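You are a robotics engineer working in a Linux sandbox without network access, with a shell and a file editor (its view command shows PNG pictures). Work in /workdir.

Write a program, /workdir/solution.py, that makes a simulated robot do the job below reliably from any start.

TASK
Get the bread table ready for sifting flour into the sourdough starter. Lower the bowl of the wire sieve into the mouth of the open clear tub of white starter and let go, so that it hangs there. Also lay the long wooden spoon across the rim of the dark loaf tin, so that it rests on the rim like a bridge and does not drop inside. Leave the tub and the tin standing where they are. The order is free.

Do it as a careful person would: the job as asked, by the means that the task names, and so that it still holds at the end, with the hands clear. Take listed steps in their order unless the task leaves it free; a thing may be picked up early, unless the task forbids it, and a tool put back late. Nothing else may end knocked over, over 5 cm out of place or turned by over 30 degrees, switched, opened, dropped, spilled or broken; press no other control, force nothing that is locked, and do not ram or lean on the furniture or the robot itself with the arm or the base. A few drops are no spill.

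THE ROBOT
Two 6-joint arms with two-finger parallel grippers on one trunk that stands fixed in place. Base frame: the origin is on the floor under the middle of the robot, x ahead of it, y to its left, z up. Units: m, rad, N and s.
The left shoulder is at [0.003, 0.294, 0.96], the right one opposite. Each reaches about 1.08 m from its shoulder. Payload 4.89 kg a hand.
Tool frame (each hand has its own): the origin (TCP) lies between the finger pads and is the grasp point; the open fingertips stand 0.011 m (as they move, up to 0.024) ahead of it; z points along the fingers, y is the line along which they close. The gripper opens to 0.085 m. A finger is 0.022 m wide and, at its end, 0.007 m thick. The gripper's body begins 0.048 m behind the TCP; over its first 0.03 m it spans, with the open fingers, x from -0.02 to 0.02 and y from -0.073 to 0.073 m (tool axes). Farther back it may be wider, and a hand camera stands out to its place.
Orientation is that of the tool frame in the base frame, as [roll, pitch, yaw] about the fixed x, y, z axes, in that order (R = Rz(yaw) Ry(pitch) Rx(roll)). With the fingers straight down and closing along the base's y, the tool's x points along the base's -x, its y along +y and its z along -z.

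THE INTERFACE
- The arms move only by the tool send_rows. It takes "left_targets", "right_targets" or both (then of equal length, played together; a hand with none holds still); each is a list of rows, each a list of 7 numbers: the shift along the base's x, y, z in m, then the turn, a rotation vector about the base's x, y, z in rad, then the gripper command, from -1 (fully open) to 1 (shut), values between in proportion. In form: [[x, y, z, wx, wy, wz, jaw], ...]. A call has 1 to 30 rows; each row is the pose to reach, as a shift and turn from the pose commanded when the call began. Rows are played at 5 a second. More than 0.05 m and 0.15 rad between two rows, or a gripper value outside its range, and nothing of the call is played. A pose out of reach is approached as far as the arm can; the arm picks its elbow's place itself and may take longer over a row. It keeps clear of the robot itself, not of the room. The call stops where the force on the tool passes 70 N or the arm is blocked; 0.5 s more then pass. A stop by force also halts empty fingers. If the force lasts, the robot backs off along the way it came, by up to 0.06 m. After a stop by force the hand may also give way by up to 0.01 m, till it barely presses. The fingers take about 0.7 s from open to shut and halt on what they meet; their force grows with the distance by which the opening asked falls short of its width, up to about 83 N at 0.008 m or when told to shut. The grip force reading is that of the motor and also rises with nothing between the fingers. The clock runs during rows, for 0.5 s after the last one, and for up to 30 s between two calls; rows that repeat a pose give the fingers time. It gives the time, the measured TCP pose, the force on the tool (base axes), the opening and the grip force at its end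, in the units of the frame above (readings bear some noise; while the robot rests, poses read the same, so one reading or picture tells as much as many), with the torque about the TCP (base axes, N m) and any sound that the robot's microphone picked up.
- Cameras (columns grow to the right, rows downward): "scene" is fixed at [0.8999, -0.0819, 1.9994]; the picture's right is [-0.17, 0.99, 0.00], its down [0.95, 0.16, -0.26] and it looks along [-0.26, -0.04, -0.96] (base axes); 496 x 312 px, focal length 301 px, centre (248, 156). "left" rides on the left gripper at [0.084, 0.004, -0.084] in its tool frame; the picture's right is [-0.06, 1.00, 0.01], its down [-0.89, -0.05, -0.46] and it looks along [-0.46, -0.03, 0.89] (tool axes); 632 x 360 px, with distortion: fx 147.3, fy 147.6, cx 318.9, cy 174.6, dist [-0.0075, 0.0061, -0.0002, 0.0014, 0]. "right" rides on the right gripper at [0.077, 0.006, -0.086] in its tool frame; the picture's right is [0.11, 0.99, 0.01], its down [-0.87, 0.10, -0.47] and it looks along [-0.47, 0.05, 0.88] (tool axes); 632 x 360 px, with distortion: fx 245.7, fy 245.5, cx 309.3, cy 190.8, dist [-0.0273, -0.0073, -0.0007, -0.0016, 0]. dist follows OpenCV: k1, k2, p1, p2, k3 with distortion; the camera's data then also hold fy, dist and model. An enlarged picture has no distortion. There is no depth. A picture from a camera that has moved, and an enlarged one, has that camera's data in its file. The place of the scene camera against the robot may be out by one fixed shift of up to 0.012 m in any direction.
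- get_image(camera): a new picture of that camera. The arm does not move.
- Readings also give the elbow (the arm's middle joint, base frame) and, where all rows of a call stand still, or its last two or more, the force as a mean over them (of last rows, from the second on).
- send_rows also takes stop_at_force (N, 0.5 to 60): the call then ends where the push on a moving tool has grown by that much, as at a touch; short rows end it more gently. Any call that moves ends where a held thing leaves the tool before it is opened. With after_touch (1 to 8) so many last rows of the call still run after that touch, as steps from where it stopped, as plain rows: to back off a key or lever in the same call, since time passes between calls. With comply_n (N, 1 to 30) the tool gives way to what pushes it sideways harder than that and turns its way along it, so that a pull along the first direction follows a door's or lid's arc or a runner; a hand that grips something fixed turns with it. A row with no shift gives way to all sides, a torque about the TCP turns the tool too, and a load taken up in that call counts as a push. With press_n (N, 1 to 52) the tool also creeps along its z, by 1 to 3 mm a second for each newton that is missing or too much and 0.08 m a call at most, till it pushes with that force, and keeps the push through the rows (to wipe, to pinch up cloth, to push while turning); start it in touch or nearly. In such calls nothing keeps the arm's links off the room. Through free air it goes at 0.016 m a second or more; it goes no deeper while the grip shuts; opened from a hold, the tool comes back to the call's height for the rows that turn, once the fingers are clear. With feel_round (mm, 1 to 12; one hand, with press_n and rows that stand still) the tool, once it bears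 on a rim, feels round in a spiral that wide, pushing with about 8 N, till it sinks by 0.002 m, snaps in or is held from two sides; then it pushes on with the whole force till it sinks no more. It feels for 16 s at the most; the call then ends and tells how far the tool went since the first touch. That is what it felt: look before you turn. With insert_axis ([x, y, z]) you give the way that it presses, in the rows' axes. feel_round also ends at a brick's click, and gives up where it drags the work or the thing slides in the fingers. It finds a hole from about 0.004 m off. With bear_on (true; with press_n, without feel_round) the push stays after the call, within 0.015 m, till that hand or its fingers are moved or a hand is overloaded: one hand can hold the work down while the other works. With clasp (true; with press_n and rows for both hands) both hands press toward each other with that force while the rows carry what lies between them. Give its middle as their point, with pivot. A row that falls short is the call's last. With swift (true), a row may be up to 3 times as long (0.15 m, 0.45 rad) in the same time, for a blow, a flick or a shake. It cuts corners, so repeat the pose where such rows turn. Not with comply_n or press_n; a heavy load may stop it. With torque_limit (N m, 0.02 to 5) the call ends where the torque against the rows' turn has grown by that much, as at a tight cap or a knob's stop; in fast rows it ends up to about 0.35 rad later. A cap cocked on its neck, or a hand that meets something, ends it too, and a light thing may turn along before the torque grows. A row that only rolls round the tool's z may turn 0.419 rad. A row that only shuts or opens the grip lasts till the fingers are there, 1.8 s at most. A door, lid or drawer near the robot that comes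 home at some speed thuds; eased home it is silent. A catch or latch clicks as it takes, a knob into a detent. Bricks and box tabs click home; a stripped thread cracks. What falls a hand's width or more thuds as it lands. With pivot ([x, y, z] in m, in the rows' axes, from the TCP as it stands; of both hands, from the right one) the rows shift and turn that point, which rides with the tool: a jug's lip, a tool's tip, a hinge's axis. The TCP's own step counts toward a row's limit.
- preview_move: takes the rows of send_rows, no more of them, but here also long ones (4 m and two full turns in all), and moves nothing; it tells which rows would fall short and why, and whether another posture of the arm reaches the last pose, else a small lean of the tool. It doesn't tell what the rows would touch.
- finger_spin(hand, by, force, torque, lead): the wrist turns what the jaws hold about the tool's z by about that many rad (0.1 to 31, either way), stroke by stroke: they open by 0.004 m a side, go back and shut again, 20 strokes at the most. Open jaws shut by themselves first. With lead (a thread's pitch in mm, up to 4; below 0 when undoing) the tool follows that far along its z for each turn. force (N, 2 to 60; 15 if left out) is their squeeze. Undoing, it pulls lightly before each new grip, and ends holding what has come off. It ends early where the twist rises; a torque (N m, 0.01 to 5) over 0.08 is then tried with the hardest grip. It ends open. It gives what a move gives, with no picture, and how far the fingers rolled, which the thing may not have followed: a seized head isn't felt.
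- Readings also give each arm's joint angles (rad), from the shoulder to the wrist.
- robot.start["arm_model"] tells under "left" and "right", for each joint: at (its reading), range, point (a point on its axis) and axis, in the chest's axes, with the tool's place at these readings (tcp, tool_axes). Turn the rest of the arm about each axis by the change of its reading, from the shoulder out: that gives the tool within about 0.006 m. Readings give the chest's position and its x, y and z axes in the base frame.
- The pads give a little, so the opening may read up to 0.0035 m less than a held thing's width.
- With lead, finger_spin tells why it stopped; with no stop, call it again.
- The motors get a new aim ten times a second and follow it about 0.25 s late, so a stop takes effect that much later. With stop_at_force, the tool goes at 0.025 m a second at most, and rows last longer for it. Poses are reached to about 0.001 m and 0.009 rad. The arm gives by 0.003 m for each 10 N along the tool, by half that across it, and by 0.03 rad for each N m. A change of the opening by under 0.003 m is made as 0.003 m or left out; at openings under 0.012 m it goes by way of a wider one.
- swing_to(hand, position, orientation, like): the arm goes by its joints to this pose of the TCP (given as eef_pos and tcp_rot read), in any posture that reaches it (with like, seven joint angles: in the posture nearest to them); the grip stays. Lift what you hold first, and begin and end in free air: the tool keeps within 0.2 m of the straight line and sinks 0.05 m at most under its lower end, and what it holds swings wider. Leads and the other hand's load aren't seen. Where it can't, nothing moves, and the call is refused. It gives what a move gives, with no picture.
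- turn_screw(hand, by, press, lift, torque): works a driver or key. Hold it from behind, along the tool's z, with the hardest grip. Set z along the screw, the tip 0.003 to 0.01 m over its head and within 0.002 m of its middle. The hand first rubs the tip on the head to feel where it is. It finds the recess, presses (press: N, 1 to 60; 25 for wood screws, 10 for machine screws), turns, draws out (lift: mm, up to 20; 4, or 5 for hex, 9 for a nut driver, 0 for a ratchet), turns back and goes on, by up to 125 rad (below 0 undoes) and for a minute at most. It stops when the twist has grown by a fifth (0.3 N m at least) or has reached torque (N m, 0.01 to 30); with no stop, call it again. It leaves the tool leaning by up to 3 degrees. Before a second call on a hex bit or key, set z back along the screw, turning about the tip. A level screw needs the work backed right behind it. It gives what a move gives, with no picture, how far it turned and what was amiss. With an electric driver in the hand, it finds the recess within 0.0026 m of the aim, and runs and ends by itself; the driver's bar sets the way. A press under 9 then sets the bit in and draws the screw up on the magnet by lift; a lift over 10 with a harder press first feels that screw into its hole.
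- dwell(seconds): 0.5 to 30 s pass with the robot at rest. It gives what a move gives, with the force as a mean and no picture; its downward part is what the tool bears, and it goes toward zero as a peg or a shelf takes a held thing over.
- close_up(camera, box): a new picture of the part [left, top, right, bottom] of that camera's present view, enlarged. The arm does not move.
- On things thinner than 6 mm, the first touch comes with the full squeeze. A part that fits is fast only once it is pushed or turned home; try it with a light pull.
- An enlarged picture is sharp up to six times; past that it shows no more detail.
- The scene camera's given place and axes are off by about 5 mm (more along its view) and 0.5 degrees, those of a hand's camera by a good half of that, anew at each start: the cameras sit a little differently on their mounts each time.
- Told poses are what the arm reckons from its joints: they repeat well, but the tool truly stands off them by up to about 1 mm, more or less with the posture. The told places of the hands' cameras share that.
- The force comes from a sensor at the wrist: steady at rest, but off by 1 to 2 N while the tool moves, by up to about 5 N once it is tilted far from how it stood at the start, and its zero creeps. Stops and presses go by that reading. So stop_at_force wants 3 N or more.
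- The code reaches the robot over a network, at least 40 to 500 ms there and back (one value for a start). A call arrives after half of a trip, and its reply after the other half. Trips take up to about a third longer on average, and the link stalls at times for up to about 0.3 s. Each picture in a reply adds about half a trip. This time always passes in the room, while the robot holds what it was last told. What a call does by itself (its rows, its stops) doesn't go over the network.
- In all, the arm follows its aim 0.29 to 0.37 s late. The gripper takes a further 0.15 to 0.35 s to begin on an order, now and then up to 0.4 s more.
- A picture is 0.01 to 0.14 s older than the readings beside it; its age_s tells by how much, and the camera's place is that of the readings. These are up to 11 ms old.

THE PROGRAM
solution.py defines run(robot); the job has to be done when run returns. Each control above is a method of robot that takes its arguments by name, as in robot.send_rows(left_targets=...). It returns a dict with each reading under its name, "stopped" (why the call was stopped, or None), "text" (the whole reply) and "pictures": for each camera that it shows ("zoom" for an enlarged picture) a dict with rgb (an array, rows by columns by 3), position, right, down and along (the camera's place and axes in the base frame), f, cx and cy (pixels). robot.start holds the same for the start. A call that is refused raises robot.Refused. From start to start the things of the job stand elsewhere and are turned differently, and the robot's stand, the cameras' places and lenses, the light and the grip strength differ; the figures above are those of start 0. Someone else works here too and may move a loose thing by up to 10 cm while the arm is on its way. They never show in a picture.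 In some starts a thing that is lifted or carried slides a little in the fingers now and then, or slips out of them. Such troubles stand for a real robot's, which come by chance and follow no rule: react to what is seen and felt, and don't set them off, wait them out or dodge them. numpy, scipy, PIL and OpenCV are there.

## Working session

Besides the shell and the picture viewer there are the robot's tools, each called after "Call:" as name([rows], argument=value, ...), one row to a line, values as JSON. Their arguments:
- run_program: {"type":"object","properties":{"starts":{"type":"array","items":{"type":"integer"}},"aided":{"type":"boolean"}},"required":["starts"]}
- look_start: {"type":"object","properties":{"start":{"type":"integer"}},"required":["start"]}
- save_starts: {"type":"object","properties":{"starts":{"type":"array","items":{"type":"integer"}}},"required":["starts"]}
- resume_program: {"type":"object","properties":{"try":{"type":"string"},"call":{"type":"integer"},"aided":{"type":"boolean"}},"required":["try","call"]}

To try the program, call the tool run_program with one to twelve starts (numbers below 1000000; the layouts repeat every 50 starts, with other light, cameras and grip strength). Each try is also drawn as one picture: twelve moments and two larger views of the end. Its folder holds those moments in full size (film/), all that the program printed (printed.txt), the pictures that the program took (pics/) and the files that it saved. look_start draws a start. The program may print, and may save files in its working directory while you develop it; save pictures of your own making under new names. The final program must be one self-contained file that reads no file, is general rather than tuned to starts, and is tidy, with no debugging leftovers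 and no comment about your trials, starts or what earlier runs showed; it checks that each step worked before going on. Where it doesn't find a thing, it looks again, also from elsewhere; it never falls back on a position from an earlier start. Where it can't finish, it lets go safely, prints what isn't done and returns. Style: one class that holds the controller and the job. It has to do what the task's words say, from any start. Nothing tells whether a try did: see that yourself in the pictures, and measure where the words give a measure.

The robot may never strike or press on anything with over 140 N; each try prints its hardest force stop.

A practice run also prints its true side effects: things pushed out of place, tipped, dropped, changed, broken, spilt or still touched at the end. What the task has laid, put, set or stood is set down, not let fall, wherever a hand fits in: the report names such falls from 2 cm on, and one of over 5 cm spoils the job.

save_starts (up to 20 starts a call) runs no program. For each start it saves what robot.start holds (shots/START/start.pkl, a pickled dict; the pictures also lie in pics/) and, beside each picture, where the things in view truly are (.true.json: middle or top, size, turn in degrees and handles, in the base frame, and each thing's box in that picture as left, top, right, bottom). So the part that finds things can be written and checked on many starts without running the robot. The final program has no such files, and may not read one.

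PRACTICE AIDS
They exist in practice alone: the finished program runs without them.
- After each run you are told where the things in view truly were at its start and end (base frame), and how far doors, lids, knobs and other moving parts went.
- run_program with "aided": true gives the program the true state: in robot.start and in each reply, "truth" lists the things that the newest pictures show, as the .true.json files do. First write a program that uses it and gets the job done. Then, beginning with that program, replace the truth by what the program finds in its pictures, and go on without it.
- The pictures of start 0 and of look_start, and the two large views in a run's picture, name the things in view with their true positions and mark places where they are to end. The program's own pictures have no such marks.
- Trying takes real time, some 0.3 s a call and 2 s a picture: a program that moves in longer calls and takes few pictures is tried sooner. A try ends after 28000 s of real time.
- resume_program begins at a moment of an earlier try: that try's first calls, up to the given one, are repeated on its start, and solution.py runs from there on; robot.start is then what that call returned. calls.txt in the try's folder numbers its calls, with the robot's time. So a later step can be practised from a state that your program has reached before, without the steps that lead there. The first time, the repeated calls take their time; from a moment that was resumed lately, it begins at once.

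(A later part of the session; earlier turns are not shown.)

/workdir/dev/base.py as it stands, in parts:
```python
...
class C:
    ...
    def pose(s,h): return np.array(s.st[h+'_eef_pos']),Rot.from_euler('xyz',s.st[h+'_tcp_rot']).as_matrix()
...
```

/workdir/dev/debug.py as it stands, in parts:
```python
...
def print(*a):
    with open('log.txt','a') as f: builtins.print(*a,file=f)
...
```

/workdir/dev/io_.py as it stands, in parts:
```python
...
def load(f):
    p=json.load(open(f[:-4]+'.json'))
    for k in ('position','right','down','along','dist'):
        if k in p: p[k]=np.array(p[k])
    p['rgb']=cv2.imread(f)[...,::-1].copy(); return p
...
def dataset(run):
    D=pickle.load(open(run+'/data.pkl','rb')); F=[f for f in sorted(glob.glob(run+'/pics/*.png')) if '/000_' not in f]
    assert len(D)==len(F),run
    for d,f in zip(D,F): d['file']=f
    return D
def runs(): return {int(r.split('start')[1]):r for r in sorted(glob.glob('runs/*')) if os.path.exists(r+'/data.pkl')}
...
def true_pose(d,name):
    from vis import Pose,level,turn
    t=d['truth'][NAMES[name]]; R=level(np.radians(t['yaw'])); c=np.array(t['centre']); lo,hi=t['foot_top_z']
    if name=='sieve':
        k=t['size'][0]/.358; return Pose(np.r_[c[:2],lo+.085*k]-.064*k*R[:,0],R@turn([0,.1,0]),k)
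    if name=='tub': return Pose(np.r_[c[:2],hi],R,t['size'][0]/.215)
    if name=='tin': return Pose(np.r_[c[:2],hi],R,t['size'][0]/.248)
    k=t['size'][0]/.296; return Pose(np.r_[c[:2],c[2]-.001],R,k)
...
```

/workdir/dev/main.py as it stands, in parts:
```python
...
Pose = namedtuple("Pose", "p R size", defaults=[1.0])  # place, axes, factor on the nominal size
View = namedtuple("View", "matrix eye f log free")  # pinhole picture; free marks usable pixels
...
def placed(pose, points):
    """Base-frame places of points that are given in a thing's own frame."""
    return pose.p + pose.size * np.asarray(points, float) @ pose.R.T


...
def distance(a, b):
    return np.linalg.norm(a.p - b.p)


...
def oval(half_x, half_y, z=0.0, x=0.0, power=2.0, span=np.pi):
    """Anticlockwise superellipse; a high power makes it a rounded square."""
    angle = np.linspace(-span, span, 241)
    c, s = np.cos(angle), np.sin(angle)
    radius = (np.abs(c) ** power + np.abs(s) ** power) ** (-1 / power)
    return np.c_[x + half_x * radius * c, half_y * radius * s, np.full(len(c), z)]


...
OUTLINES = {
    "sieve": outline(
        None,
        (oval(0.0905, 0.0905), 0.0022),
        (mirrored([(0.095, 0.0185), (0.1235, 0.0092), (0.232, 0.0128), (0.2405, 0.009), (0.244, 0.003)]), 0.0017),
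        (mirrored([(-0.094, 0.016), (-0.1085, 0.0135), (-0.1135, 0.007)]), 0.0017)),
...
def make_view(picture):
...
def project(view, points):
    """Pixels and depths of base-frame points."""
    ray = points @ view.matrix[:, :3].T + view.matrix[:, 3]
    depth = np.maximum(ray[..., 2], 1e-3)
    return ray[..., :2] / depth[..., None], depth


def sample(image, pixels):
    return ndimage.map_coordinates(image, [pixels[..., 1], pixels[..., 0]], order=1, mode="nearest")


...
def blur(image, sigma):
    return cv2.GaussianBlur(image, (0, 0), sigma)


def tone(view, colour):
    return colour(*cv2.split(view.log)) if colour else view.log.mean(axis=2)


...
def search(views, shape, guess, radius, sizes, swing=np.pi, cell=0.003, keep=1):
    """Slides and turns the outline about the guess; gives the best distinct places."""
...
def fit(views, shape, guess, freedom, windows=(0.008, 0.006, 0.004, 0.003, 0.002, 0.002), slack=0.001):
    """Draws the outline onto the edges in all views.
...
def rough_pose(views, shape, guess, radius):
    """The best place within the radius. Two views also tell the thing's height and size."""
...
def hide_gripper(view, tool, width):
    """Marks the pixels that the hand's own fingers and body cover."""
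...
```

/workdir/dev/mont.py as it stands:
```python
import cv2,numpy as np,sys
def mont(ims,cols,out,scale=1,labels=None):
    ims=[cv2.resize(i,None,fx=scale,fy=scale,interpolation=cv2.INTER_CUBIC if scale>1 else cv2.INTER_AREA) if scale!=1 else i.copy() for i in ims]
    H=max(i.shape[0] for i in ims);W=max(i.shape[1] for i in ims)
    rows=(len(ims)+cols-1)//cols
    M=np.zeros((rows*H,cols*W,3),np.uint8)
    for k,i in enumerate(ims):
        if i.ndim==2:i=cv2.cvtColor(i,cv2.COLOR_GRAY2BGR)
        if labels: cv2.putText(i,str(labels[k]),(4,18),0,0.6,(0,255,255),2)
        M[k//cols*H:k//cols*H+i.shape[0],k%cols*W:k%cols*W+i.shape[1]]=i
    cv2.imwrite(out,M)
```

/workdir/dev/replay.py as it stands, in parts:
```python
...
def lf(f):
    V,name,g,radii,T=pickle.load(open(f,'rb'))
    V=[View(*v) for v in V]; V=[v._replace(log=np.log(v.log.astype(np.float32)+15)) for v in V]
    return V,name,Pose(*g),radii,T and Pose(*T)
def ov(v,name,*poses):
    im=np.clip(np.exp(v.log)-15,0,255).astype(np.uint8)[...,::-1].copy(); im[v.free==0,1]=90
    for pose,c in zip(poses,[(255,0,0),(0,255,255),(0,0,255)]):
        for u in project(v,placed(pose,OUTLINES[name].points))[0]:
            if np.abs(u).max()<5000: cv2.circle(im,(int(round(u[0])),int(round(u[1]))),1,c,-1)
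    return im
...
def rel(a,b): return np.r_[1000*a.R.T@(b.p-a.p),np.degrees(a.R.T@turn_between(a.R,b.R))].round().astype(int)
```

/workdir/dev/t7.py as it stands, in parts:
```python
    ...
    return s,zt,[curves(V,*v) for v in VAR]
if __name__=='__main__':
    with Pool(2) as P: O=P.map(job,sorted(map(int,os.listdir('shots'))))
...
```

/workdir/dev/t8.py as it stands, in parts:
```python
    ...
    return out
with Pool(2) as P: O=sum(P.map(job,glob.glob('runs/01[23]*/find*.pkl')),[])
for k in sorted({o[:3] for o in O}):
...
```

```bash
cd /workdir && sed -n 480,1000p dev/main.py
```

```text
    _, points, axes = forward(arm, joints)
    shoulder, elbow = points[1], points[3]
    beside_elbow = elbow + axes[1] * (axes[1] @ (shoulder - elbow))
    centres = np.r_[np.linspace(shoulder, beside_elbow, 7)[4:], np.linspace(elbow, points[4], 7), points[5:]]
    return np.c_[centres, np.full(len(centres), 0.06)]


def clearance(balls, poles):
    """The least gap between the balls and upright poles that end at the given points."""
    apart = balls[:, None, :3] - poles
    apart[..., 2] = np.maximum(apart[..., 2], 0)
    return (np.linalg.norm(apart, axis=2).min(axis=1) - balls[:, 3]).min()


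# ---------------------------------------------------------------- controller and job

class BreadTable:
    """One hand works at a time. A step that didn't work raises RuntimeError and is tried anew."""

    def __init__(self, robot):
        self.robot = robot
        self.setbacks = (RuntimeError, robot.Refused)
        self.readings = dict(robot.start)
        self.arms = {hand: {key: np.array(value, float) for key, value in
                            [*robot.start["arm_model"][hand].items(), ("chest", robot.start["chest position"])]}
                     for hand in ("left", "right")}
        self.first_tools = {hand: self.tool(hand) for hand in self.arms}
        self.first_views = {camera: self.view(camera, picture) for camera, picture in robot.start["pictures"].items()}
        self.table = 0.0  # its height, once surveyed
        self.hand = "right"
        self.opening = FULLY_OPEN
        self.things = {}  # where each thing was last seen
        self.measured = set()  # those that a hand camera has measured
        self.clutter = None  # where other things stand, as a mask on the scene camera's picture
        self.sure = 1.0  # share of its outline that a thing has to show just before it is taken
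        self.failed = Counter()  # choices that were part of a plan that went wrong

    # ------------------------------------------------------------ moving

    def tool(self, hand=None):
        hand = hand or self.hand
        return Pose(np.array(self.readings[f"{hand}_eef_pos"]),
                    Rotation.from_euler("xyz", self.readings[f"{hand}_tcp_rot"]).as_matrix())

    def joints(self, hand):
        return np.array(self.readings[f"{hand}_joint angles"])

    def play(self, poses, **options):
        """Sends the poses as rows; gives the reason for a stop, or None."""
        for first in range(0, len(poses), 22):
            start, jaw = self.tool(), 1 - 2 * self.opening / FULLY_OPEN
            rows = [np.r_[pose.p - start.p, turn_between(start.R, pose.R), jaw].tolist()
                    for pose in poses[first:first + 22]]
            self.readings.update(self.robot.send_rows(**{f"{self.hand}_targets": rows}, **options))
            if self.readings["stopped"]:
                return self.readings["stopped"]
        return None

    def follow(self, poses):
        stopped = self.play(poses)
        if stopped or distance(self.tool(), poses[-1]) > 0.01 or angle_between(self.tool(), poses[-1]) > 0.06:
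            raise RuntimeError(stopped or f"the {self.hand} hand fell short of its goal")

    def move(self, goal):
        self.follow(path(self.tool(), goal))

    def feel(self, goal):
        """Goes slowly toward the goal until it touches; tells whether it did."""
        return bool(self.play(path(self.tool(), goal, pace=0.0035), stop_at_force=4))

    def grip(self, opening):
        self.opening = opening
        self.play([self.tool()])

    def holds(self, job):
        return self.opening == 0 and job.widths[0] < self.readings[f"{self.hand}_width"] < job.widths[1]

    def poles(self, without=None):
        """The tops of what has to be kept clear of: the things, and the front of the robot's trunk."""
        trunk = self.arms[self.hand]["chest"] + np.linspace([0.17, -0.55, 0], [0.17, 0.55, 0], 40)
        return np.vstack([trunk] + [placed(pose, OUTLINES[name].points[::3])
                                    for name, pose in self.things.items() if name != without])

    def rehearse(self, hand, joints, poses, balls, poles, gap, spare=0.1):
        """The joint angles after the poses, or None if the arm can't follow them and keep the gap."""
        arm = self.arms[hand]
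        for pose in poses:
            joints = solve(arm, joints, pose, spare)
            if joints is None or clearance(np.r_[placed_balls(pose, balls), arm_balls(arm, joints)], poles) < gap:
                return None
        return joints

    def route(self, hand, joints, start, goal, balls, poles, ahead=False):
        """The legs of a free way up, across and down to the goal, or None.

        A way that is planned ahead needs more room, since its ends will still be corrected.
        """
        heights, room, spare = (np.add(CRUISE, 0.02), 0.008, 0.22) if ahead else (CRUISE + (0.11,), 0, 0.1)
        for height, turning, long_way in product(heights, ("along", "before", "after"), (False, True)):
            up, over = (raised(end, max(0, self.table + height - min(placed_balls(end, balls) @ [0, 0, 1, -1])))
                        for end in (start, goal))
            corner = {"along": up, "before": Pose(up.p, goal.R), "after": Pose(over.p, start.R)}[turning]
            stops, legs, posture = (start, up, corner, over, goal), [], joints
            for a, b, gap in zip(stops, stops[1:], (-np.inf, 0.02, 0.02, -0.003)):
                if posture is not None and (distance(a, b) > 1e-4 or angle_between(a, b) > 1e-3):
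                    legs.append(path(a, b, long_way=long_way))
                    posture = self.rehearse(hand, posture, legs[-1], balls, poles, gap + room, spare)
            if posture is not None:
                return legs
        return None

    def travel(self, goal, balls=HAND_BALLS):
        legs = self.route(self.hand, self.joints(self.hand), self.tool(), goal, balls, self.poles())
        if legs is None:
            raise RuntimeError(f"the {self.hand} hand finds no free way")
        for leg in legs:
            self.follow(leg)

    def park(self):
        """Takes the hand aside, out of the scene camera's view and the other arm's way."""
        side, height = self.arms[self.hand]["point"][0, 1], self.first_tools[self.hand].p[2]
        aside = Pose(np.array([0.3, side, height]), downward(0))
        if distance(self.tool(), aside) > 0.02:
            self.travel(aside)

    def use(self, hand):
        if hand != self.hand:
            self.park()
            self.hand = hand

    def reach(self, hand, poses):
        """The joint angles at the last pose if all are well within the arm's reach, or None."""
        joints = self.arms[hand]["at"]
        for pose in poses:
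            joints = solve(self.arms[hand], joints, pose, spare=0.38)
            if joints is None:
                break
        return joints

    # ------------------------------------------------------------ looking

    def view(self, camera, picture=None):
        """The view in a picture just taken by the camera, or else in a new one."""
        view = make_view(picture or self.robot.get_image(camera=camera)["pictures"][camera])
        if camera in self.arms:
            hide_gripper(view, self.tool(camera), self.readings[f"{camera}_width"])
        return view

    def close_ups(self, camera, points, tiles=(1, 1)):
        """Enlarged views that together show the points."""
        if camera in self.arms:
            points = placed(compose(self.first_tools[camera], inverse(self.tool(camera))), points)
        pixels = project(self.first_views[camera], points)[0]
        size = np.array(self.first_views[camera].free.shape[::-1])
        low, high = np.clip(pixels.min(0), 0, size - 30), np.clip(pixels.max(0), 30, size)
        views = []
        for tile in np.ndindex(tiles):
            box = np.clip(low + (high - low) / tiles * np.add(tile, [[0], [1]]) + [[-5], [5]], 0, size)
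            reply = self.robot.close_up(camera=camera, box=box.astype(int).ravel().tolist())
            views.append(self.view(camera, reply["pictures"]["zoom"]))
        return views

    def view_of(self, camera, name, pose, margin):
        points = placed(pose, OUTLINES[name].points)[:, None] + oval(margin, margin)[::30]
        return self.close_ups(camera, points.reshape(-1, 3))[0]

    def overview(self, camera):
        points = np.r_[WORK_MIDDLE, self.table + 0.05] + oval(WORK_RADIUS + 0.05, WORK_RADIUS + 0.05)
        return self.close_ups(camera, points, (2, 3) if camera == "scene" else (1, 1))

    def viewpoints(self, hands, point, away):
        """Pairs of poses from which a hand camera sees the point, as (cost, hand, one, other)."""
        for rank, hand in enumerate(hands):
            eye = placed(inverse(self.first_tools[hand]), self.first_views[hand].eye)
            ahead = point - self.arms[hand]["point"][0]
            facing = level(np.arctan2(ahead[1], ahead[0]))
            for farther, spin, lean in product((0, 0.08), (0, -2.4, 2.4), np.arange(0, 0.95, 0.15)):
                axes = facing @ turn([0, -lean, 0]) @ downward(spin)
                sight = axes @ unit([-0.31, 0, 1])
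                middle = Pose(point - (away + farther) * sight - axes @ eye, axes)
                cost = np.arccos(-sight[2]) + 0.5 * lean + 0.1 * abs(spin) + 4 * farther + 0.5 * rank
                yield cost, hand, shifted(middle, -0.075 * facing[:, 1]), shifted(middle, 0.075 * facing[:, 1])

    def view_from(self, hands, point, away):
        """Takes a hand camera to one of two places from which it sees the point; gives the other."""
        poles = self.poles()
        for _, hand, one, other in sorted(self.viewpoints(hands, point, away), key=itemgetter(0)):
            joints = self.reach(hand, [other, one])
            if (joints is not None
                    and self.rehearse(hand, joints, [one] + path(one, other), HAND_BALLS, poles, 0.03) is not None
                    and self.route(hand, self.joints(hand), self.tool(hand), one, HAND_BALLS, poles, True) is not None):
                self.use(hand)
                self.travel(one)
                return other
        raise RuntimeError("no hand reaches a place to look from")

    def spot(self, name, views):
        """Rough guesses at a thing's pose anywhere in the working area, the likeliest first."""
        for height in HEIGHTS[name]:
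            middle = Pose(np.r_[WORK_MIDDLE, self.table + height], np.eye(3))
            for match in search(views, OUTLINES[name], middle, WORK_RADIUS, (0.89, 0.95, 1.02, 1.1),
                                cell=0.004, keep=2):
                yield match.pose

    def guesses(self, name, hands):
        """Where the thing was last seen, then where the scene camera sees it, then the hands from on high."""
        if name in self.things:
            yield self.things[name]
        self.park()
        yield from self.spot(name, self.overview("scene"))
        for hand in hands:
            self.view_from([hand], np.r_[WORK_MIDDLE, self.table] + [0, 0.15 if hand == "left" else -0.15, 0], 0.55)
            yield from self.spot(name, self.overview(hand))

    def measure(self, name, guess, hands):
        """Looks at the guessed place from two sides and seeks the thing there."""
        other = self.view_from(hands, placed(guess, OUTLINES[name].points.mean(0) * [1, 1, 0]), 0.33)
        views = [self.view_of(self.hand, name, guess, 0.05)]
        self.move(other)
        views.append(self.view_of(self.hand, name, guess, 0.05))
        return find(views, name, guess, (0, 0.04, 0.12) if name in self.measured else (0.04, 0.12))

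    def locate(self, name, hands):
        for guess in self.guesses(name, hands):
            with suppress(RuntimeError):
                pose, share = self.measure(name, guess, hands)
                if share > 0.5 and distance(pose, guess) > 0.05:
                    pose, share = self.measure(name, pose, hands)
                if share > SEEN:
                    self.things[name] = pose
                    self.measured.add(name)
                    return pose
        raise RuntimeError(f"the {name} is nowhere to be seen")

    def glance(self, camera, name, guess, radius, pinch=None):
        """Seeks a thing of known size near the guess in a single picture."""
        return find([self.view_of(camera, name, guess, radius + 0.02)], name, guess, (0, radius), pinch)

    def confirm(self, name, tolerance):
        """Tells whether the thing still lies before the hand, and if so corrects its pose."""
        known = self.things[name]
        pose, share = self.glance(self.hand, name, known, 0.015)
        if share < self.sure or distance(pose, known) > tolerance or angle_between(pose, known) > 0.15:
            return False
        self.things[name] = pose
        return True

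    def has_moved(self, name):
        """Tells whether a camera clearly sees the thing elsewhere than it stood."""
        for camera in (self.hand, "scene"):
            pose, share = self.glance(camera, name, self.things[name], 0.12)
            if share > 0.72:
                return np.linalg.norm((pose.p - self.things[name].p)[:2]) > 0.03
        return False

    # ------------------------------------------------------------ planning

    def seat(self, job, shift, yaw):
        """The thing's pose when it rests on the holder."""
        return compose(self.things[job.holder],
                       Pose(np.array([shift, 0, 0.006]), level(yaw), self.things[job.thing].size))

    def in_place(self, job):
        thing = self.things[job.thing]
        return any(distance(thing, seat) < 0.03 and angle_between(thing, seat) < 0.22
                   for seat in (self.seat(job, shift, yaw) for shift, yaw, _ in job.seats))

    @staticmethod
    def balls_of(job, pose):
        """Balls that cover the job's thing at the pose."""
        points = OUTLINES[job.thing].points[::5]
        return placed_balls(pose, np.r_[np.c_[points, np.full(len(points), 0.005)], [[0, 0, 0, job.belly]]])

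    def crowding(self, balls):
        """A cost for coming low where something unknown stands."""
        low = balls[balls[:, 2] - balls[:, 3] < self.table + 0.15, :3]
        return 12 * sample(self.clutter, project(self.first_views["scene"], low)[0]).max(initial=0)

    def choices(self, job):
        """All ways to take and to seat the thing, as (cost, grip, seat, the choices made)."""
        thing = self.things[job.thing]
        later = [self.things[name].p[:2] for other in JOBS[JOBS.index(job) + 1:]
                 for name in (other.thing, other.holder) if name in self.things]
        grips = []
        for along, yaw, lean in product(job.grips, job.sides, (0, -0.2, 0.2, -0.4, 0.4, -0.6, 0.6)):
            grip = Pose(np.array([along * thing.size, 0, 0.002]), downward(yaw, lean))
            cost = 25 * abs(along - job.grips[0]) + 1.5 * job.sides.index(yaw) + 3 * abs(lean) + 0.5 * lean
            cost += self.crowding(placed_balls(compose(thing, grip), HAND_BALLS))
            grips.append((cost, grip, [("along", along), ("side", yaw), ("lean", lean)]))
        for shift, yaw, seat_cost in job.seats:
            seat = self.seat(job, shift, yaw)
            balls = self.balls_of(job, seat)
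            in_the_way = sum(max(0, 0.25 - np.linalg.norm(balls[:, :2] - place, axis=1).min()) for place in later)
            seat_cost += self.crowding(balls) + 30 * in_the_way + 0.3 * angle_between(thing, seat)
            for cost, grip, made in grips:
                cost += seat_cost + self.crowding(placed_balls(compose(seat, grip), HAND_BALLS))
                yield cost, grip, seat, made + [("seat", shift, yaw)]

    def plan(self, job):
        """The cheapest hand, grip and seat for which every move is free and within reach."""
        thing, poles = self.things[job.thing], self.poles(without=job.thing)
        options = [(cost + 1.5 * rank + sum(self.failed[choice] for choice in [hand, *made]) / 2,
                    hand, grip, seat, [hand, *made])
                   for cost, grip, seat, made in self.choices(job) for rank, hand in enumerate(job.hands)]
        for _, hand, grip, seat, made in sorted(options, key=itemgetter(0)):
            grasp, rest = compose(thing, grip), compose(seat, grip)
            hold = compose(inverse(grasp), thing)
            hover, over = raised(grasp, HOVER), raised(rest, job.belly + 0.07)
            if (min(clearance(placed_balls(pose, HAND_BALLS), poles) for pose in (grasp, rest)) < 0.005
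                    or self.reach(hand, [over, rest]) is None):
                continue
            joints, laden = self.reach(hand, [hover, grasp]), np.r_[HAND_BALLS, self.balls_of(job, hold)]
            if (joints is not None
                    and self.route(hand, self.joints(hand), self.tool(hand), grasp, HAND_BALLS, poles, ahead=True)
                    and self.route(hand, joints, grasp, over, laden, poles, ahead=True)
                    and self.route(hand, joints, grasp, rest, HAND_BALLS, poles, ahead=True)):
                return hand, grip, seat, made
        raise RuntimeError(f"no hand can take the {job.thing} to the {job.holder}")

    # ------------------------------------------------------------ handling

    def straddle(self, job, grip):
        """Brings the open fingers round the handle; false if the thing has gone meanwhile."""
        self.travel(raised(compose(self.things[job.thing], grip), HOVER))
        self.grip(job.opening)
        if not self.confirm(job.thing, tolerance=0.03):
            return False
        grasp = compose(self.things[job.thing], grip)
        self.move(raised(grasp, 0.05))
        if self.feel(grasp):
            self.move(raised(self.tool(), 0.0035))
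        if not self.confirm(job.thing, tolerance=0.015):
            return False
        if distance(self.tool(), grasp) > 0.035:
            raise RuntimeError(f"something is in the way of the {job.thing}'s handle")
        return True

    def set_down(self, job, rest):
        """Lowers the held thing until it rests; where it catches too high, feels for a deeper place nearby."""
        self.move(raised(rest, job.belly + 0.03))
        touches = []
        for offset in ((0, 0), (1, 0), (-1, 0), (0, 1), (0, -1), None):
            aim = min(touches, key=lambda pose: pose.p[2], default=rest)
            aim = Pose(np.r_[aim.p[:2], rest.p[2]] + level(yaw_of(rest)) @ [*(offset or (0, 0)), 0] * 0.007, rest.R)
            if touches:
                self.move(raised(aim, touches[-1].p[2] - rest.p[2] + 0.025))
            touched = self.feel(raised(aim, -0.03))
            touches.append(self.tool())
            if not touched or not self.holds(job):
                raise RuntimeError(f"the {job.thing} was not felt to rest on the {job.holder}")
            if self.tool().p[2] - rest.p[2] < (0.017 if offset else 0.035):
                return
        raise RuntimeError(f"the {job.thing} catches on something above the {job.holder}")

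    def deliver(self, job, seat):
        """Shuts the fingers, carries the thing to its seat and lowers it there, or else puts it back."""
        self.grip(0)
        if not self.holds(job):
            raise RuntimeError(f"the fingers missed the {job.thing}'s handle")
        origin, thing = self.tool(), self.things.pop(job.thing)
        hold = compose(inverse(origin), thing)
        laden = np.r_[HAND_BALLS, self.balls_of(job, hold)]
        try:
            self.travel(raised(compose(seat, inverse(hold)), job.belly + 0.055), laden)
            if not self.holds(job):
                raise RuntimeError(f"the {job.thing} slipped out of the fingers")
            if self.has_moved(job.holder):
                self.measured.discard(job.holder)
                raise RuntimeError(f"the {job.holder} has been moved")
            seen = self.glance(self.hand, job.thing, compose(self.tool(), hold), 0.025, inverse(hold).p[0] / hold.size)
            if seen.share < self.sure - 0.1:
                raise RuntimeError(f"the {job.thing} doesn't lie in the fingers as it should")
            hold = compose(inverse(self.tool()), seen.pose)
            self.set_down(job, compose(seat, inverse(hold._replace(p=hold.p * [1, 0, 1]))))
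            self.things[job.thing] = seat
        except self.setbacks:
            self.grip(0)
            if self.readings[f"{self.hand}_width"] > 0.002:
                with suppress(*self.setbacks):
                    self.travel(raised(origin, HOVER), laden)
                self.feel(raised(self.tool(), self.table - self.tool().p[2] - 0.02))
                self.things[job.thing] = thing
            raise

    def transfer(self, job):
        hand, grip, seat, made = self.plan(job)
        self.use(hand)
        try:
            if self.straddle(job, grip):
                self.deliver(job, seat)
        except self.setbacks:
            self.failed.update(made)
            raise
        finally:
            self.grip(job.opening)
            self.play(path(self.tool(), raised(self.tool(), 0.06)))
            self.opening = FULLY_OPEN

    def achieve(self, job):
        """Works at the job until the thing is seen in its place; tells whether it is."""
        self.failed.clear()
        for attempt in range(ATTEMPTS + 1):
            self.sure = 0.86 - 0.07 * attempt  # a dim picture must not hold the job up for good
            try:
                if job.holder not in self.measured:
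                    holder = self.locate(job.holder, job.hands)
                    self.table = holder.p[2] - holder.size * HEIGHTS[job.holder][0]
                self.locate(job.thing, job.hands)
                if self.in_place(job):
                    return True
                if self.things[job.thing].p[2] < self.table + job.belly - 0.06:
                    print(f"The {job.thing} lies upside down or off the table.")
                    return False
                if attempt < ATTEMPTS:
                    self.transfer(job)
            except self.setbacks as setback:
                print(f"Setback: {setback}")
        return False

    def lasts(self, job):
        """Tells whether the scene camera still sees the thing where it was left."""
        return self.glance("scene", job.thing, self.things[job.thing], 0.03).share > SEEN

    def survey(self):
        """Clears the scene camera's view and notes roughly where everything stands."""
        for self.hand in self.arms:
            self.park()
        whole = self.view("scene")
        self.table = table_height([whole, *map(self.first_views.get, self.arms), *map(self.view, self.arms)])
        views = self.overview("scene")
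        self.things = {name: next(self.spot(name, views)) for name in OUTLINES}
        self.clutter = clutter_mask(whole, self.things, self.table)

    def run(self):
        done = []
        try:
            self.survey()
            done = [job for job in JOBS if self.achieve(job)]
            self.park()
            done = [job for job in done if self.lasts(job) or self.achieve(job)]
            self.park()
        except self.setbacks as setback:
            print(f"Stopped: {setback}")
        for job in JOBS:
            print(f"{'Done' if job in done else 'NOT done'}: {job.words}.")


def run(robot):
    BreadTable(robot).run()
```

View /workdir/runs/016_start74/find015.jpg

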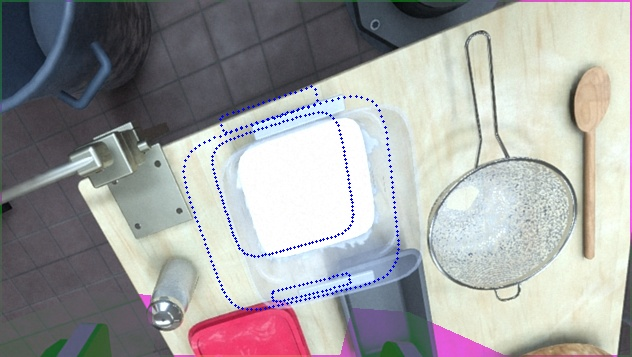

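```bash
cd /workdir && tail -25 runs/016_start74/log.txt; cat dev/replay.py; cat dev/debug.py; cat dev/ed.py; grep -h survey runs/016_*/log.txt
```

```text
[305] measure left spoon share 0.97 p [0.438 0.085 0.809] rpy [   0    0 -139] size 0.92 ERR [ 1  2 -1] 1% (0s)
[305] plan left along[0.042] side[3.142] lean[0] seat[0.    1.571] (1s)
[309] grip 0.043 -> 0.0436 0.0 (0s)
[310] glance left spoon share 1.00 p [0.439 0.084 0.809] rpy [   0    1 -138] size 0.92 ERR [ 2  1 -1] 1% (0s)
[312] feel True short 27 (0s)
[314] glance left spoon share 0.22 p [0.438 0.09  0.809] rpy [   0    1 -139] size 0.92 ERR [74 42 -1] 1% (0s)
[315] grip 0.043 -> 0.0436 0.1 (0s)
[322] measure left spoon share 0.99 p [0.364 0.051 0.812] rpy [   0    0 -139] size 0.90 ERR [0 3 2] -1% (0s)
[328] measure left spoon share 0.99 p [0.364 0.051 0.81 ] rpy [   0    0 -139] size 0.92 ERR [0 3 0] 0% (0s)
[328] plan left along[0.02] side[3.142] lean[0] seat[0.    1.571] (1s)
[332] grip 0.043 -> 0.0432 0.0 (0s)
[333] glance left spoon share 1.00 p [0.365 0.048 0.81 ] rpy [   0    0 -139] size 0.92 ERR [1 0 0] 0% (0s)
[335] feel True short 15 (0s)
[337] glance left spoon share 1.00 p [0.365 0.048 0.81 ] rpy [   0    0 -139] size 0.92 ERR [1 0 0] 0% (0s)
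[338] grip 0 -> 0.0099 76.4 (0s)
[338] route left 27 [7, 12, 3] top 0.210
[342] glance left tin share 0.87 p [ 0.714 -0.086  0.869] rpy [   0    0 -141] size 0.91 ERR [2 0 2] -0% (0s)
[343] glance left spoon share 0.86 p [ 0.711 -0.085  0.937] rpy [  0  -2 -51] size 0.92 ERR [ 1  1 -1] 0% (0s)
[345] feel True short 28 (0s)
[346] grip 0.043 -> 0.0432 0.1 (0s)
[353] measure left spoon share 0.94 p [ 0.707 -0.084  0.873] rpy [  0   0 -52] size 0.92 ERR [-2  2  0] 1% (0s)
[355] glance scene spoon share 0.98 p [ 0.702 -0.094  0.882] rpy [  0   0 -52] size 0.92 ERR [-7 -8  9] 1% (0s)
NOT done: the sieve hanging in the starter tub.
Done: the spoon lying across the loaf tin.
END calls 355 clock 542.9 cpu 44
import sys,pickle,glob,importlib; sys.path.insert(0,'dev')
import numpy as np, cv2
import main
from main import *
from mont import mont
cv2.setNumThreads(1); np.set_printoptions(linewidth=200,suppress=True)
def lf(f):
    V,name,g,radii,T=pickle.load(open(f,'rb'))
    V=[View(*v) for v in V]; V=[v._replace(log=np.log(v.log.astype(np.float32)+15)) for v in V]
    return V,name,Pose(*g),radii,T and Pose(*T)
def ov(v,name,*poses):
    im=np.clip(np.exp(v.log)-15,0,255).astype(np.uint8)[...,::-1].copy(); im[v.free==0,1]=90
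    for pose,c in zip(poses,[(255,0,0),(0,255,255),(0,0,255)]):
        for u in project(v,placed(pose,OUTLINES[name].points))[0]:
            if np.abs(u).max()<5000: cv2.circle(im,(int(round(u[0])),int(round(u[1]))),1,c,-1)
    return im
def lp(f):
    d,j=pickle.load(open(f,'rb')); b=BreadTable.__new__(BreadTable); b.__dict__.update(d)
    for k,c in (('things',Pose),('first_tools',Pose),('first_views',View)): setattr(b,k,{n:c(*p) for n,p in d[k].items()})
    return b,JOBS[j]
def rel(a,b): return np.r_[1000*a.R.T@(b.p-a.p),np.degrees(a.R.T@turn_between(a.R,b.R))].round().astype(int)


# ---- dev only
import builtins, time, traceback
cv2.setNumThreads(1)
np.set_printoptions(linewidth=200,suppress=True)
def print(*a):
    with open('log.txt','a') as f: builtins.print(*a,file=f)
NAMES={'sieve':'sieve','tub':'starter tub','spoon':'wooden spoon','tin':'loaf tin'}
TRUTH={}; CALLS=[0]; HOOKS=[]
class Spy:
    def __init__(s,r): s.r=r; s.start=r.start; s.Refused=r.Refused; TRUTH.update({t['name']:t for t in r.start.get('truth',[])})
    def __getattr__(s,n):
        def f(**k):
            CALLS[0]+=1; r=getattr(s.r,n)(**k); TRUTH.update({t['name']:t for t in r.get('truth') or []}); return r
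        return f
def true_pose(name):
    t=TRUTH[NAMES[name]]; R=level(np.radians(t['yaw'])); c=np.array(t['centre']); lo,hi=t['foot_top_z']
    if name=='sieve':
        k=t['size'][0]/.358; return Pose(np.r_[c[:2],lo+.085*k]-.064*k*R[:,0],R,k)
    if name=='tub': return Pose(np.r_[c[:2],hi],R,t['size'][0]/.215)
    if name=='tin': return Pose(np.r_[c[:2],hi],R,t['size'][0]/.248)
    k=t['size'][0]/.296; return Pose(np.r_[c[:2],c[2]-.001],R,k)
def show(name,m):
    e=Rotation.from_matrix(m.pose.R).as_euler('xyz',degrees=True).round().astype(int)
    o=f'{name} share {m.share:.2f} p {m.pose.p.round(3)} rpy {e} size {m.pose.size:.2f}'
    if NAMES[name] in TRUTH:
        T=true_pose(name); o+=f' ERR {(1000*(m.pose.p-T.p)).round().astype(int)} {100*(m.pose.size/T.size-1):.0f}%'
    return o
def wrap(n,fmt):
    old=getattr(BreadTable,n)
    def f(self,*a,**k):
        t=time.process_time(); r=old(self,*a,**k); print(f'[{CALLS[0]}] {n}',fmt(self,r,*a,**k),f'({time.process_time()-t:.0f}s)'); return r
    setattr(BreadTable,n,f)
wrap('measure',lambda s,r,name,*a:s.hand+' '+show(name,r))
wrap('glance',lambda s,r,cam,name,*a:cam+' '+show(name,r))
wrap('plan',lambda s,r,job:' '.join(str(x) if isinstance(x,str) else x[0]+str(np.round(x[1:],3)) for x in r[-1]))
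wrap('feel',lambda s,r,goal:f'{r} short {1000*(s.tool().p-goal.p)[2]:.0f}')
wrap('grip',lambda s,r,o:f'{o} -> {s.readings[s.hand+"_width"]} {s.readings[s.hand+"_grip_force"]}')
wrap('survey',lambda s,r:f'table {s.table:.3f} '+(f'err {1000*(s.table-TRUTH["loaf tin"]["foot_top_z"][0]):.0f} '+' '.join(f'{n} {1000*distance(p,true_pose(n)):.0f}' for n,p in s.things.items()) if TRUTH else ''))
import pickle
_find=find
def find(views,name,guess,radii,pinch=None):
    m=_find(views,name,guess,radii,pinch); radii=(radii,pinch); v=views[0]
    im=np.clip(np.exp(v.log)-15,0,255).astype(np.uint8)[...,::-1].copy(); im[v.free==0,1]=90
    for u in project(v,placed(m.pose,OUTLINES[name].points))[0]:
        if np.abs(u).max()<5000: cv2.circle(im,(int(round(u[0])),int(round(u[1]))),1,(255,0,0),-1)
    cv2.imwrite(f'find{CALLS[0]:03d}.jpg',im)
    pickle.dump(([tuple(v._replace(log=np.round(np.exp(v.log)-15).astype(np.uint8))) for v in views],name,tuple(guess),radii,tuple(true_pose(name)) if NAMES[name] in TRUTH else None),open(f'find{CALLS[0]:03d}.pkl','wb'))
    return m
_plan=BreadTable.plan
def plan(self,job):
    d={k:v for k,v in self.__dict__.items() if k not in('robot','setbacks','things','first_tools','first_views')}
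    for k in ('things','first_tools','first_views'): d[k]={n:tuple(p) for n,p in getattr(self,k).items()}
    d['readings']={k:v for k,v in d['readings'].items() if k!='pictures'}; d['first_views']={'scene':d['first_views']['scene']}
    pickle.dump((d,JOBS.index(job)),open(f'plan{CALLS[0]:03d}.pkl','wb')); return _plan(self,job)
BreadTable.plan=plan
_route=BreadTable.route
def route(self,hand,joints,start,goal,balls,poles,ahead=False):
    r=_route(self,hand,joints,start,goal,balls,poles,ahead)
    if not ahead and r:
        top=max(min(placed_balls(l[-1],balls)@[0,0,1,-1]) for l in [[start]]+r)-self.table
        if top<.2 or len(balls)>20: print(f'[{CALLS[0]}] route',hand,len(balls),[len(l) for l in r],f'top {top:.3f}')
    return r
BreadTable.route=route
def run(robot):
    t=time.process_time()
    try: b=BreadTable(Spy(robot)); b.run()
    except Exception: print(traceback.format_exc()); raise
    print('END calls',CALLS[0],'clock',b.readings['clock'],'cpu',round(time.process_time()-t))
    builtins.print(''.join(l for l in open('log.txt') if not l.startswith('[')).replace('\n',' | '))
class Ed:
    def __init__(s,f='dev/main.py'): s.f=f; s.t=open(f).read()
    def rep(s,a,b):
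        assert s.t.count(a)==1,(s.t.count(a),a); s.t=s.t.replace(a,b)
    def between(s,a,b,new):
        assert s.t.count(a)==1,(s.t.count(a),a); i=s.t.index(a); j=s.t.index(b,i+1); s.t=s.t[:i]+new+s.t[j:]
    def save(s): open(s.f,'w').write(s.t)
[11] survey table 0.810 err -8 sieve 20 tub 18 spoon 22 tin 25 (4s)
[11] survey table 0.795 err -9 sieve 9 tub 14 spoon 12 tin 8 (5s)
[11] survey table 0.890 err 3 sieve 6 tub 7 spoon 13 tin 5 (4s)
[11] survey table 0.830 err 8 sieve 12 tub 24 spoon 10 tin 13 (4s)
[11] survey table 0.770 err -14 sieve 15 tub 20 spoon 20 tin 18 (5s)
[11] survey table 0.775 err -17 sieve 16 tub 10 spoon 22 tin 16 (4s)
[11] survey table 0.915 err 3 sieve 12 tub 15 spoon 17 tin 17 (4s)
[11] survey table 0.910 err 2 sieve 8 tub 9 spoon 10 tin 14 (4s)
[11] survey table 0.900 err 1 sieve 4 tub 8 spoon 5 tin 7 (4s)
[11] survey table 0.805 err -9 sieve 12 tub 17 spoon 11 tin 12 (4s)
[11] survey table 0.800 err 3 sieve 11 tub 26 spoon 8 tin 8 (4s)
[11] survey table 0.915 err 3 sieve 3 tub 5 spoon 2 tin 10 (4s)
```

```bash
cd /workdir && export OMP_NUM_THREADS=1 && cat dev/mont.py dev/io_.py && cat > dev/u1.py <<'E'
from replay import *
ims=[]
for f in ['runs/016_start74/find015.pkl','runs/016_start74/find290.pkl']:
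    V,name,g,radii,T=lf(f)
    sh=OUTLINES[name]
    m=fit(V,sh,T,[.02,.02,.02,0,0,.1,.05]); print(m.share,rel(T,m.pose),m.pose.size/T.size, g.size/T.size)
    for v in V:
        print(search([v],sh,g,.04,g.size*np.linspace(.84,1.16,9),swing=.25)[0])
    print(rel(T,rough_pose(V,sh,g,.04)))
    for v in V:
        t=blur(tone(v,sh.colour),.7); c=np.median(t); 
        ims+= [ov(v,name,m.pose), cv2.cvtColor(np.clip(128+(t-c)*250,0,255).astype(np.uint8),cv2.COLOR_GRAY2BGR)]
    break
cv2.imwrite('dev/o.jpg',mont(ims,2))
E
cd /workdir && PYTHONPATH=dev python dev/u1.py
```

```text
import cv2,numpy as np,sys
def mont(ims,cols,out,scale=1,labels=None):
    ims=[cv2.resize(i,None,fx=scale,fy=scale,interpolation=cv2.INTER_CUBIC if scale>1 else cv2.INTER_AREA) if scale!=1 else i.copy() for i in ims]
    H=max(i.shape[0] for i in ims);W=max(i.shape[1] for i in ims)
    rows=(len(ims)+cols-1)//cols
    M=np.zeros((rows*H,cols*W,3),np.uint8)
    for k,i in enumerate(ims):
        if i.ndim==2:i=cv2.cvtColor(i,cv2.COLOR_GRAY2BGR)
        if labels: cv2.putText(i,str(labels[k]),(4,18),0,0.6,(0,255,255),2)
        M[k//cols*H:k//cols*H+i.shape[0],k%cols*W:k%cols*W+i.shape[1]]=i
    cv2.imwrite(out,M)
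import json,glob,cv2,numpy as np
def load(f):
    p=json.load(open(f[:-4]+'.json'))
    for k in ('position','right','down','along','dist'):
        if k in p: p[k]=np.array(p[k])
    p['rgb']=cv2.imread(f)[...,::-1].copy(); return p
import pickle,os
def dataset(run):
    D=pickle.load(open(run+'/data.pkl','rb')); F=[f for f in sorted(glob.glob(run+'/pics/*.png')) if '/000_' not in f]
    assert len(D)==len(F),run
    for d,f in zip(D,F): d['file']=f
    return D
def runs(): return {int(r.split('start')[1]):r for r in sorted(glob.glob('runs/*')) if os.path.exists(r+'/data.pkl')}
NAMES={'sieve':'sieve','tub':'starter tub','spoon':'wooden spoon','tin':'loaf tin'}
def true_pose(d,name):
    from vis import Pose,level,turn
    t=d['truth'][NAMES[name]]; R=level(np.radians(t['yaw'])); c=np.array(t['centre']); lo,hi=t['foot_top_z']
    if name=='sieve':
        k=t['size'][0]/.358; return Pose(np.r_[c[:2],lo+.085*k]-.064*k*R[:,0],R@turn([0,.1,0]),k)
    if name=='tub': return Pose(np.r_[c[:2],hi],R,t['size'][0]/.215)
    if name=='tin': return Pose(np.r_[c[:2],hi],R,t['size'][0]/.248)
    k=t['size'][0]/.296; return Pose(np.r_[c[:2],c[2]-.001],R,k)
def overlay(v,shape,pose,col=(0,0,255),im=None):
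    from vis import project,placed
    if im is None:
        im=np.clip(np.exp(v.log)-15,0,255).astype(np.uint8)[...,::-1].copy(); im[v.free==0,1]=90
    for u in project(v,placed(pose,shape.points))[0]:
        if np.abs(u).max()<5000: cv2.circle(im,(int(round(u[0])),int(round(u[1]))),1,col,-1)
    return im
def dview(d):
    from vis import make_view,hide_gripper,Pose
    v=make_view(load(d['file']))
    if d['cam']!='scene': hide_gripper(v,Pose(*d['pose'][d['cam']]),d['width'][d['cam']])
    return vTraceback (most recent call last):
  File "/workdir/dev/u1.py", line 1, in <module>
    from replay import *
  File "/workdir/dev/replay.py", line 2, in <module>
    import numpy as np, cv2
ModuleNotFoundError: No module named 'cv2'
```

```bash
cd /workdir && export OMP_NUM_THREADS=1 && sed -i "s#cv2.imwrite('dev/o.jpg',mont(ims,2))#mont(ims,2,'dev/o.jpg')#" dev/u1.py && python dev/u1.py
```

```text
0.6234939759036144 [4 1 4 0 0 0] 1.0034639630889324 1.0474358974358973
Match(pose=Pose(p=array([ 0.566, -0.316,  0.995]), R=array([[ 0.84540939, -0.53411887,  0.        ],
       [ 0.53411887,  0.84540939,  0.        ],
       [ 0.        ,  0.        ,  1.        ]]), size=np.float64(0.95)), share=np.float64(0.2731785547165644))
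Match(pose=Pose(p=array([ 0.56 , -0.286,  0.995]), R=array([[ 0.79801723, -0.60263464,  0.        ],
       [ 0.60263464,  0.79801723,  0.        ],
       [ 0.        ,  0.        ,  1.        ]]), size=np.float64(0.9119999999999999)), share=np.float64(0.36943712688627695))
[-10  25 -71   0   0 176]
```

View /workdir/dev/o.jpg

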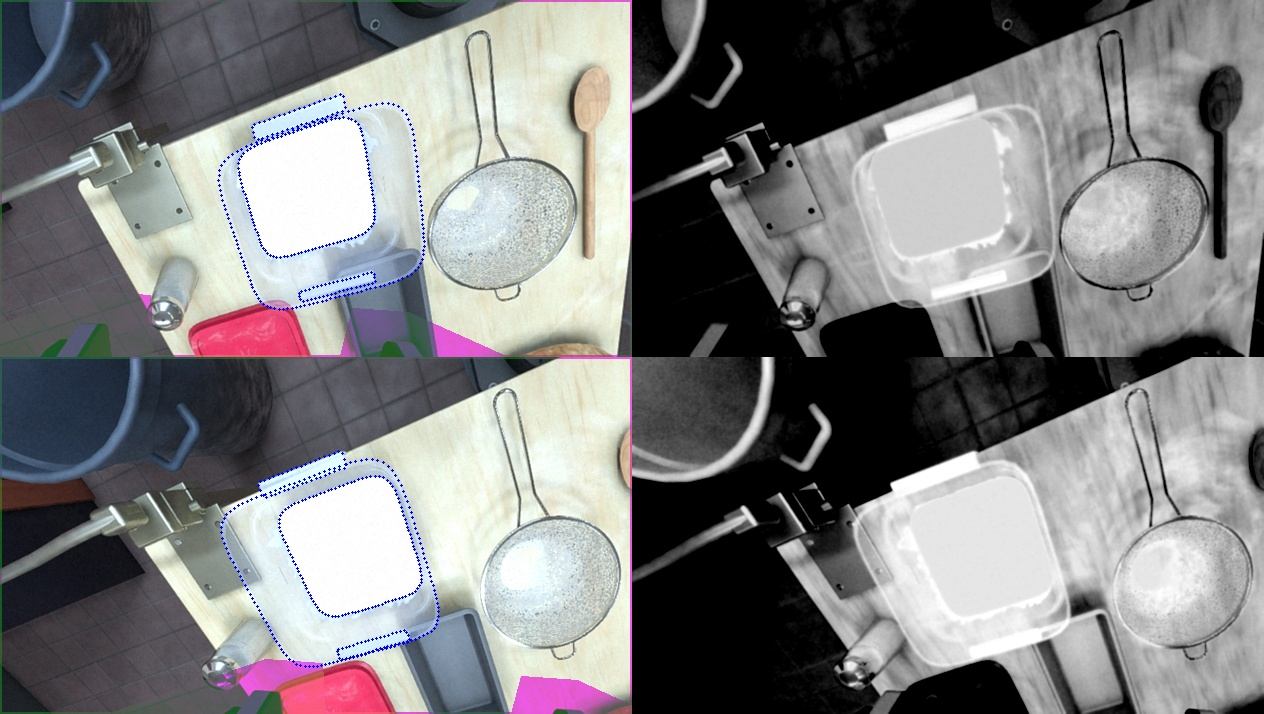

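```bash
cd /workdir && export OMP_NUM_THREADS=1 && cat > dev/ds.py <<'E'
"""Dataset of two-view measurements at the start of tries: name -> [(label, views(uint8), truth)]"""
from replay import *
import io_, os
def build():
    D={n:[] for n in OUTLINES}
    for s,r in io_.runs().items():
        ds=io_.dataset(r); by={d['tag']:d for d in ds}
        for n in OUTLINES:
            if n+'0' in by and n+'1' in by:
                V=[]
                for d in (by[n+'0'],by[n+'1']):
                    v=make_view(io_.load(d['file'])); hide_gripper(v,Pose(*d['pose'][d['cam']][:2]),d['width'][d['cam']]); V.append(v)
                D[n].append((f'o{s}',V,Pose(*io_.true_pose(d,n))))
    for r in sorted(glob.glob('runs/01[1-9]*')+glob.glob('runs/0[2-9]*')):
        got=set()
        for f in sorted(glob.glob(r+'/find*.pkl')):
            V,n,g,radii,T=lf(f)
            if len(V)==2 and n not in got and T is not None and distance(g,T)<.05:
                got.add(n); D[n].append((r[5:].replace('_start',':'),V,T))
    D={n:[(l,[tuple(v._replace(log=np.round(np.exp(v.log)-15).astype(np.uint8))) for v in V],tuple(T)) for l,V,T in L] for n,L in D.items()}
    pickle.dump(D,open('dev/ds.pkl','wb')); print({n:len(L) for n,L in D.items()})
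def get(n,gain=1):
    return [(l,[View(*v)._replace(log=np.log(np.minimum(v[3].astype(np.float32)*np.float32(gain),255)+15)) for v in V],Pose(*T)) for l,V,T in pickle.load(open('dev/ds.pkl','rb'))[n]]
if __name__=='__main__': build()
E
python dev/ds.py
cat > dev/u2.py <<'E'
from ds import *
L=get('tub')
rows=[]
for l,V,T in L:
    v=V[0]; m=fit(V,OUTLINES['tub'],T,[.02,.02,.02,0,0,.1,.05])
    def col(pts): 
        u=project(v,placed(m.pose,pts))[0]; return np.round(np.exp([np.median(sample(v.log[...,c],u)) for c in range(3)])-15).astype(int)
    rows.append((round(m.share,2),l,col(oval(.07,.07,z=-.11,power=6)),col(oval(.084,.084,z=-.11,power=6)),col(oval(.092,.092,power=6)),col(oval(.099,.099,power=6))))
for r in sorted(rows,key=lambda r:r[0]): print(*r)
E
python dev/u2.py
```

```text
{'sieve': 62, 'tub': 62, 'spoon': 61, 'tin': 61}
0.62 016:74 [255 255 255] [204 221 234] [221 234 237] [222 232 214]
0.66 013:62 [251 255 255] [179 204 215] [184 214 226] [177 200 188]
0.71 o35 [255 254 254] [196 216 216] [203 226 224] [178 195 170]
0.72 012:60 [211 237 250] [147 177 188] [165 188 192] [163 171 159]
0.73 016:75 [255 255 255] [191 196 208] [196 196 204] [195 193 175]
0.76 012:50 [250 255 255] [177 191 201] [189 202 209] [192 192 178]
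0.76 013:73 [254 254 254] [203 227 221] [223 240 222] [225 239 201]
0.77 012:61 [254 254 248] [190 192 195] [210 211 210] [210 200 180]
0.78 o28 [255 255 255] [188 200 201] [198 215 211] [214 177 154]
0.78 016:78 [245 245 244] [175 190 190] [180 181 189] [185 178 152]
0.79 016:80 [255 255 255] [182 204 195] [192 220 202] [191 208 175]
0.79 016:81 [254 254 254] [205 218 214] [214 227 216] [204 223 193]
0.82 012:57 [236 244 243] [173 189 192] [182 201 193] [179 194 167]
0.82 013:71 [237 242 243] [174 187 204] [185 172 181] [182 157 149]
0.82 016:76 [251 241 247] [181 184 189] [192 193 193] [195 183 165]
0.82 016:77 [241 249 255] [177 190 203] [187 198 206] [182 196 187]
0.82 016:82 [251 255 255] [171 191 192] [183 205 197] [182 194 164]
0.83 012:51 [220 248 244] [150 179 173] [157 189 180] [147 165 137]
0.83 012:58 [248 255 255] [179 195 198] [191 199 191] [198 206 176]
0.85 o25 [235 254 255] [169 181 178] [175 178 177] [172 179 151]
0.87 013:67 [253 253 254] [193 192 209] [210 197 200] [209 191 169]
0.87 013:68 [244 249 245] [175 189 189] [191 198 188] [196 200 170]
0.88 013:72 [251 248 251] [173 173 179] [186 187 191] [183 172 155]
0.89 013:70 [242 233 232] [175 178 178] [179 182 188] [186 187 166]
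0.91 o26 [255 255 255] [173 171 181] [184 177 185] [189 167 144]
0.91 016:72 [250 244 248] [172 173 180] [182 184 186] [190 176 155]
0.92 o19 [199 209 218] [137 143 145] [151 148 145] [148 141 124]
0.92 o32 [248 255 250] [175 188 176] [178 198 186] [169 183 149]
0.92 o37 [245 241 252] [169 165 174] [183 170 173] [182 169 156]
0.92 o38 [255 255 255] [180 191 189] [194 210 202] [199 209 179]
0.92 012:52 [224 227 241] [164 172 192] [175 167 172] [170 153 141]
0.92 012:56 [230 243 254] [156 165 173] [165 174 182] [166 173 161]
0.92 013:69 [200 227 218] [137 153 140] [146 155 140] [148 155 120]
0.93 o17 [219 227 221] [159 164 164] [169 162 147] [166 156 128]
0.93 o30 [253 255 255] [172 181 179] [180 193 185] [171 179 161]
0.93 o36 [252 254 254] [171 172 175] [180 184 187] [180 174 147]
0.93 012:59 [247 246 253] [167 167 170] [185 180 182] [187 180 164]
0.93 013:65 [242 254 255] [167 179 185] [180 186 187] [172 168 154]
0.94 o18 [245 254 254] [169 177 186] [185 184 185] [189 187 168]
0.94 o34 [228 233 245] [153 153 156] [160 159 162] [156 143 127]
0.94 012:55 [214 226 232] [151 164 171] [162 170 171] [165 173 155]
0.94 013:64 [254 251 240] [176 187 173] [185 200 180] [180 186 154]
0.94 016:83 [219 229 232] [150 170 160] [157 170 165] [155 155 124]
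0.95 o14 [191 215 242] [126 138 150] [133 152 163] [131 137 131]
0.95 o15 [232 239 241] [161 163 160] [169 165 161] [162 149 131]
0.95 o21 [224 244 246] [160 177 187] [170 164 164] [169 148 133]
0.95 o22 [221 234 238] [146 151 148] [153 159 159] [153 151 122]
0.95 012:53 [249 252 250] [171 179 172] [180 195 180] [173 166 143]
0.95 016:79 [231 252 239] [162 176 167] [175 183 166] [181 190 149]
0.95 016:84 [212 252 252] [144 172 168] [154 178 171] [151 161 137]
0.96 o20 [254 254 254] [183 184 178] [196 191 181] [195 194 158]
0.96 o29 [216 239 243] [148 170 168] [159 173 167] [169 184 151]
0.96 013:63 [237 237 237] [182 178 184] [194 185 182] [194 183 165]
0.96 013:66 [206 226 207] [149 163 151] [161 170 151] [159 169 136]
0.97 o13 [219 249 247] [153 175 168] [166 179 168] [163 178 152]
0.97 o24 [237 246 241] [165 170 168] [177 179 170] [179 180 149]
0.97 o27 [246 244 255] [170 167 174] [185 177 181] [186 176 158]
0.97 o33 [224 227 236] [148 148 153] [159 159 164] [150 132 115]
0.97 012:54 [211 229 244] [141 154 167] [150 157 169] [139 137 132]
0.98 o23 [184 195 206] [123 128 130] [137 137 131] [139 135 116]
0.98 o31 [239 242 240] [168 175 161] [178 182 163] [160 171 144]
0.99 o16 [226 226 238] [158 155 156] [168 161 160] [170 160 136]
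```

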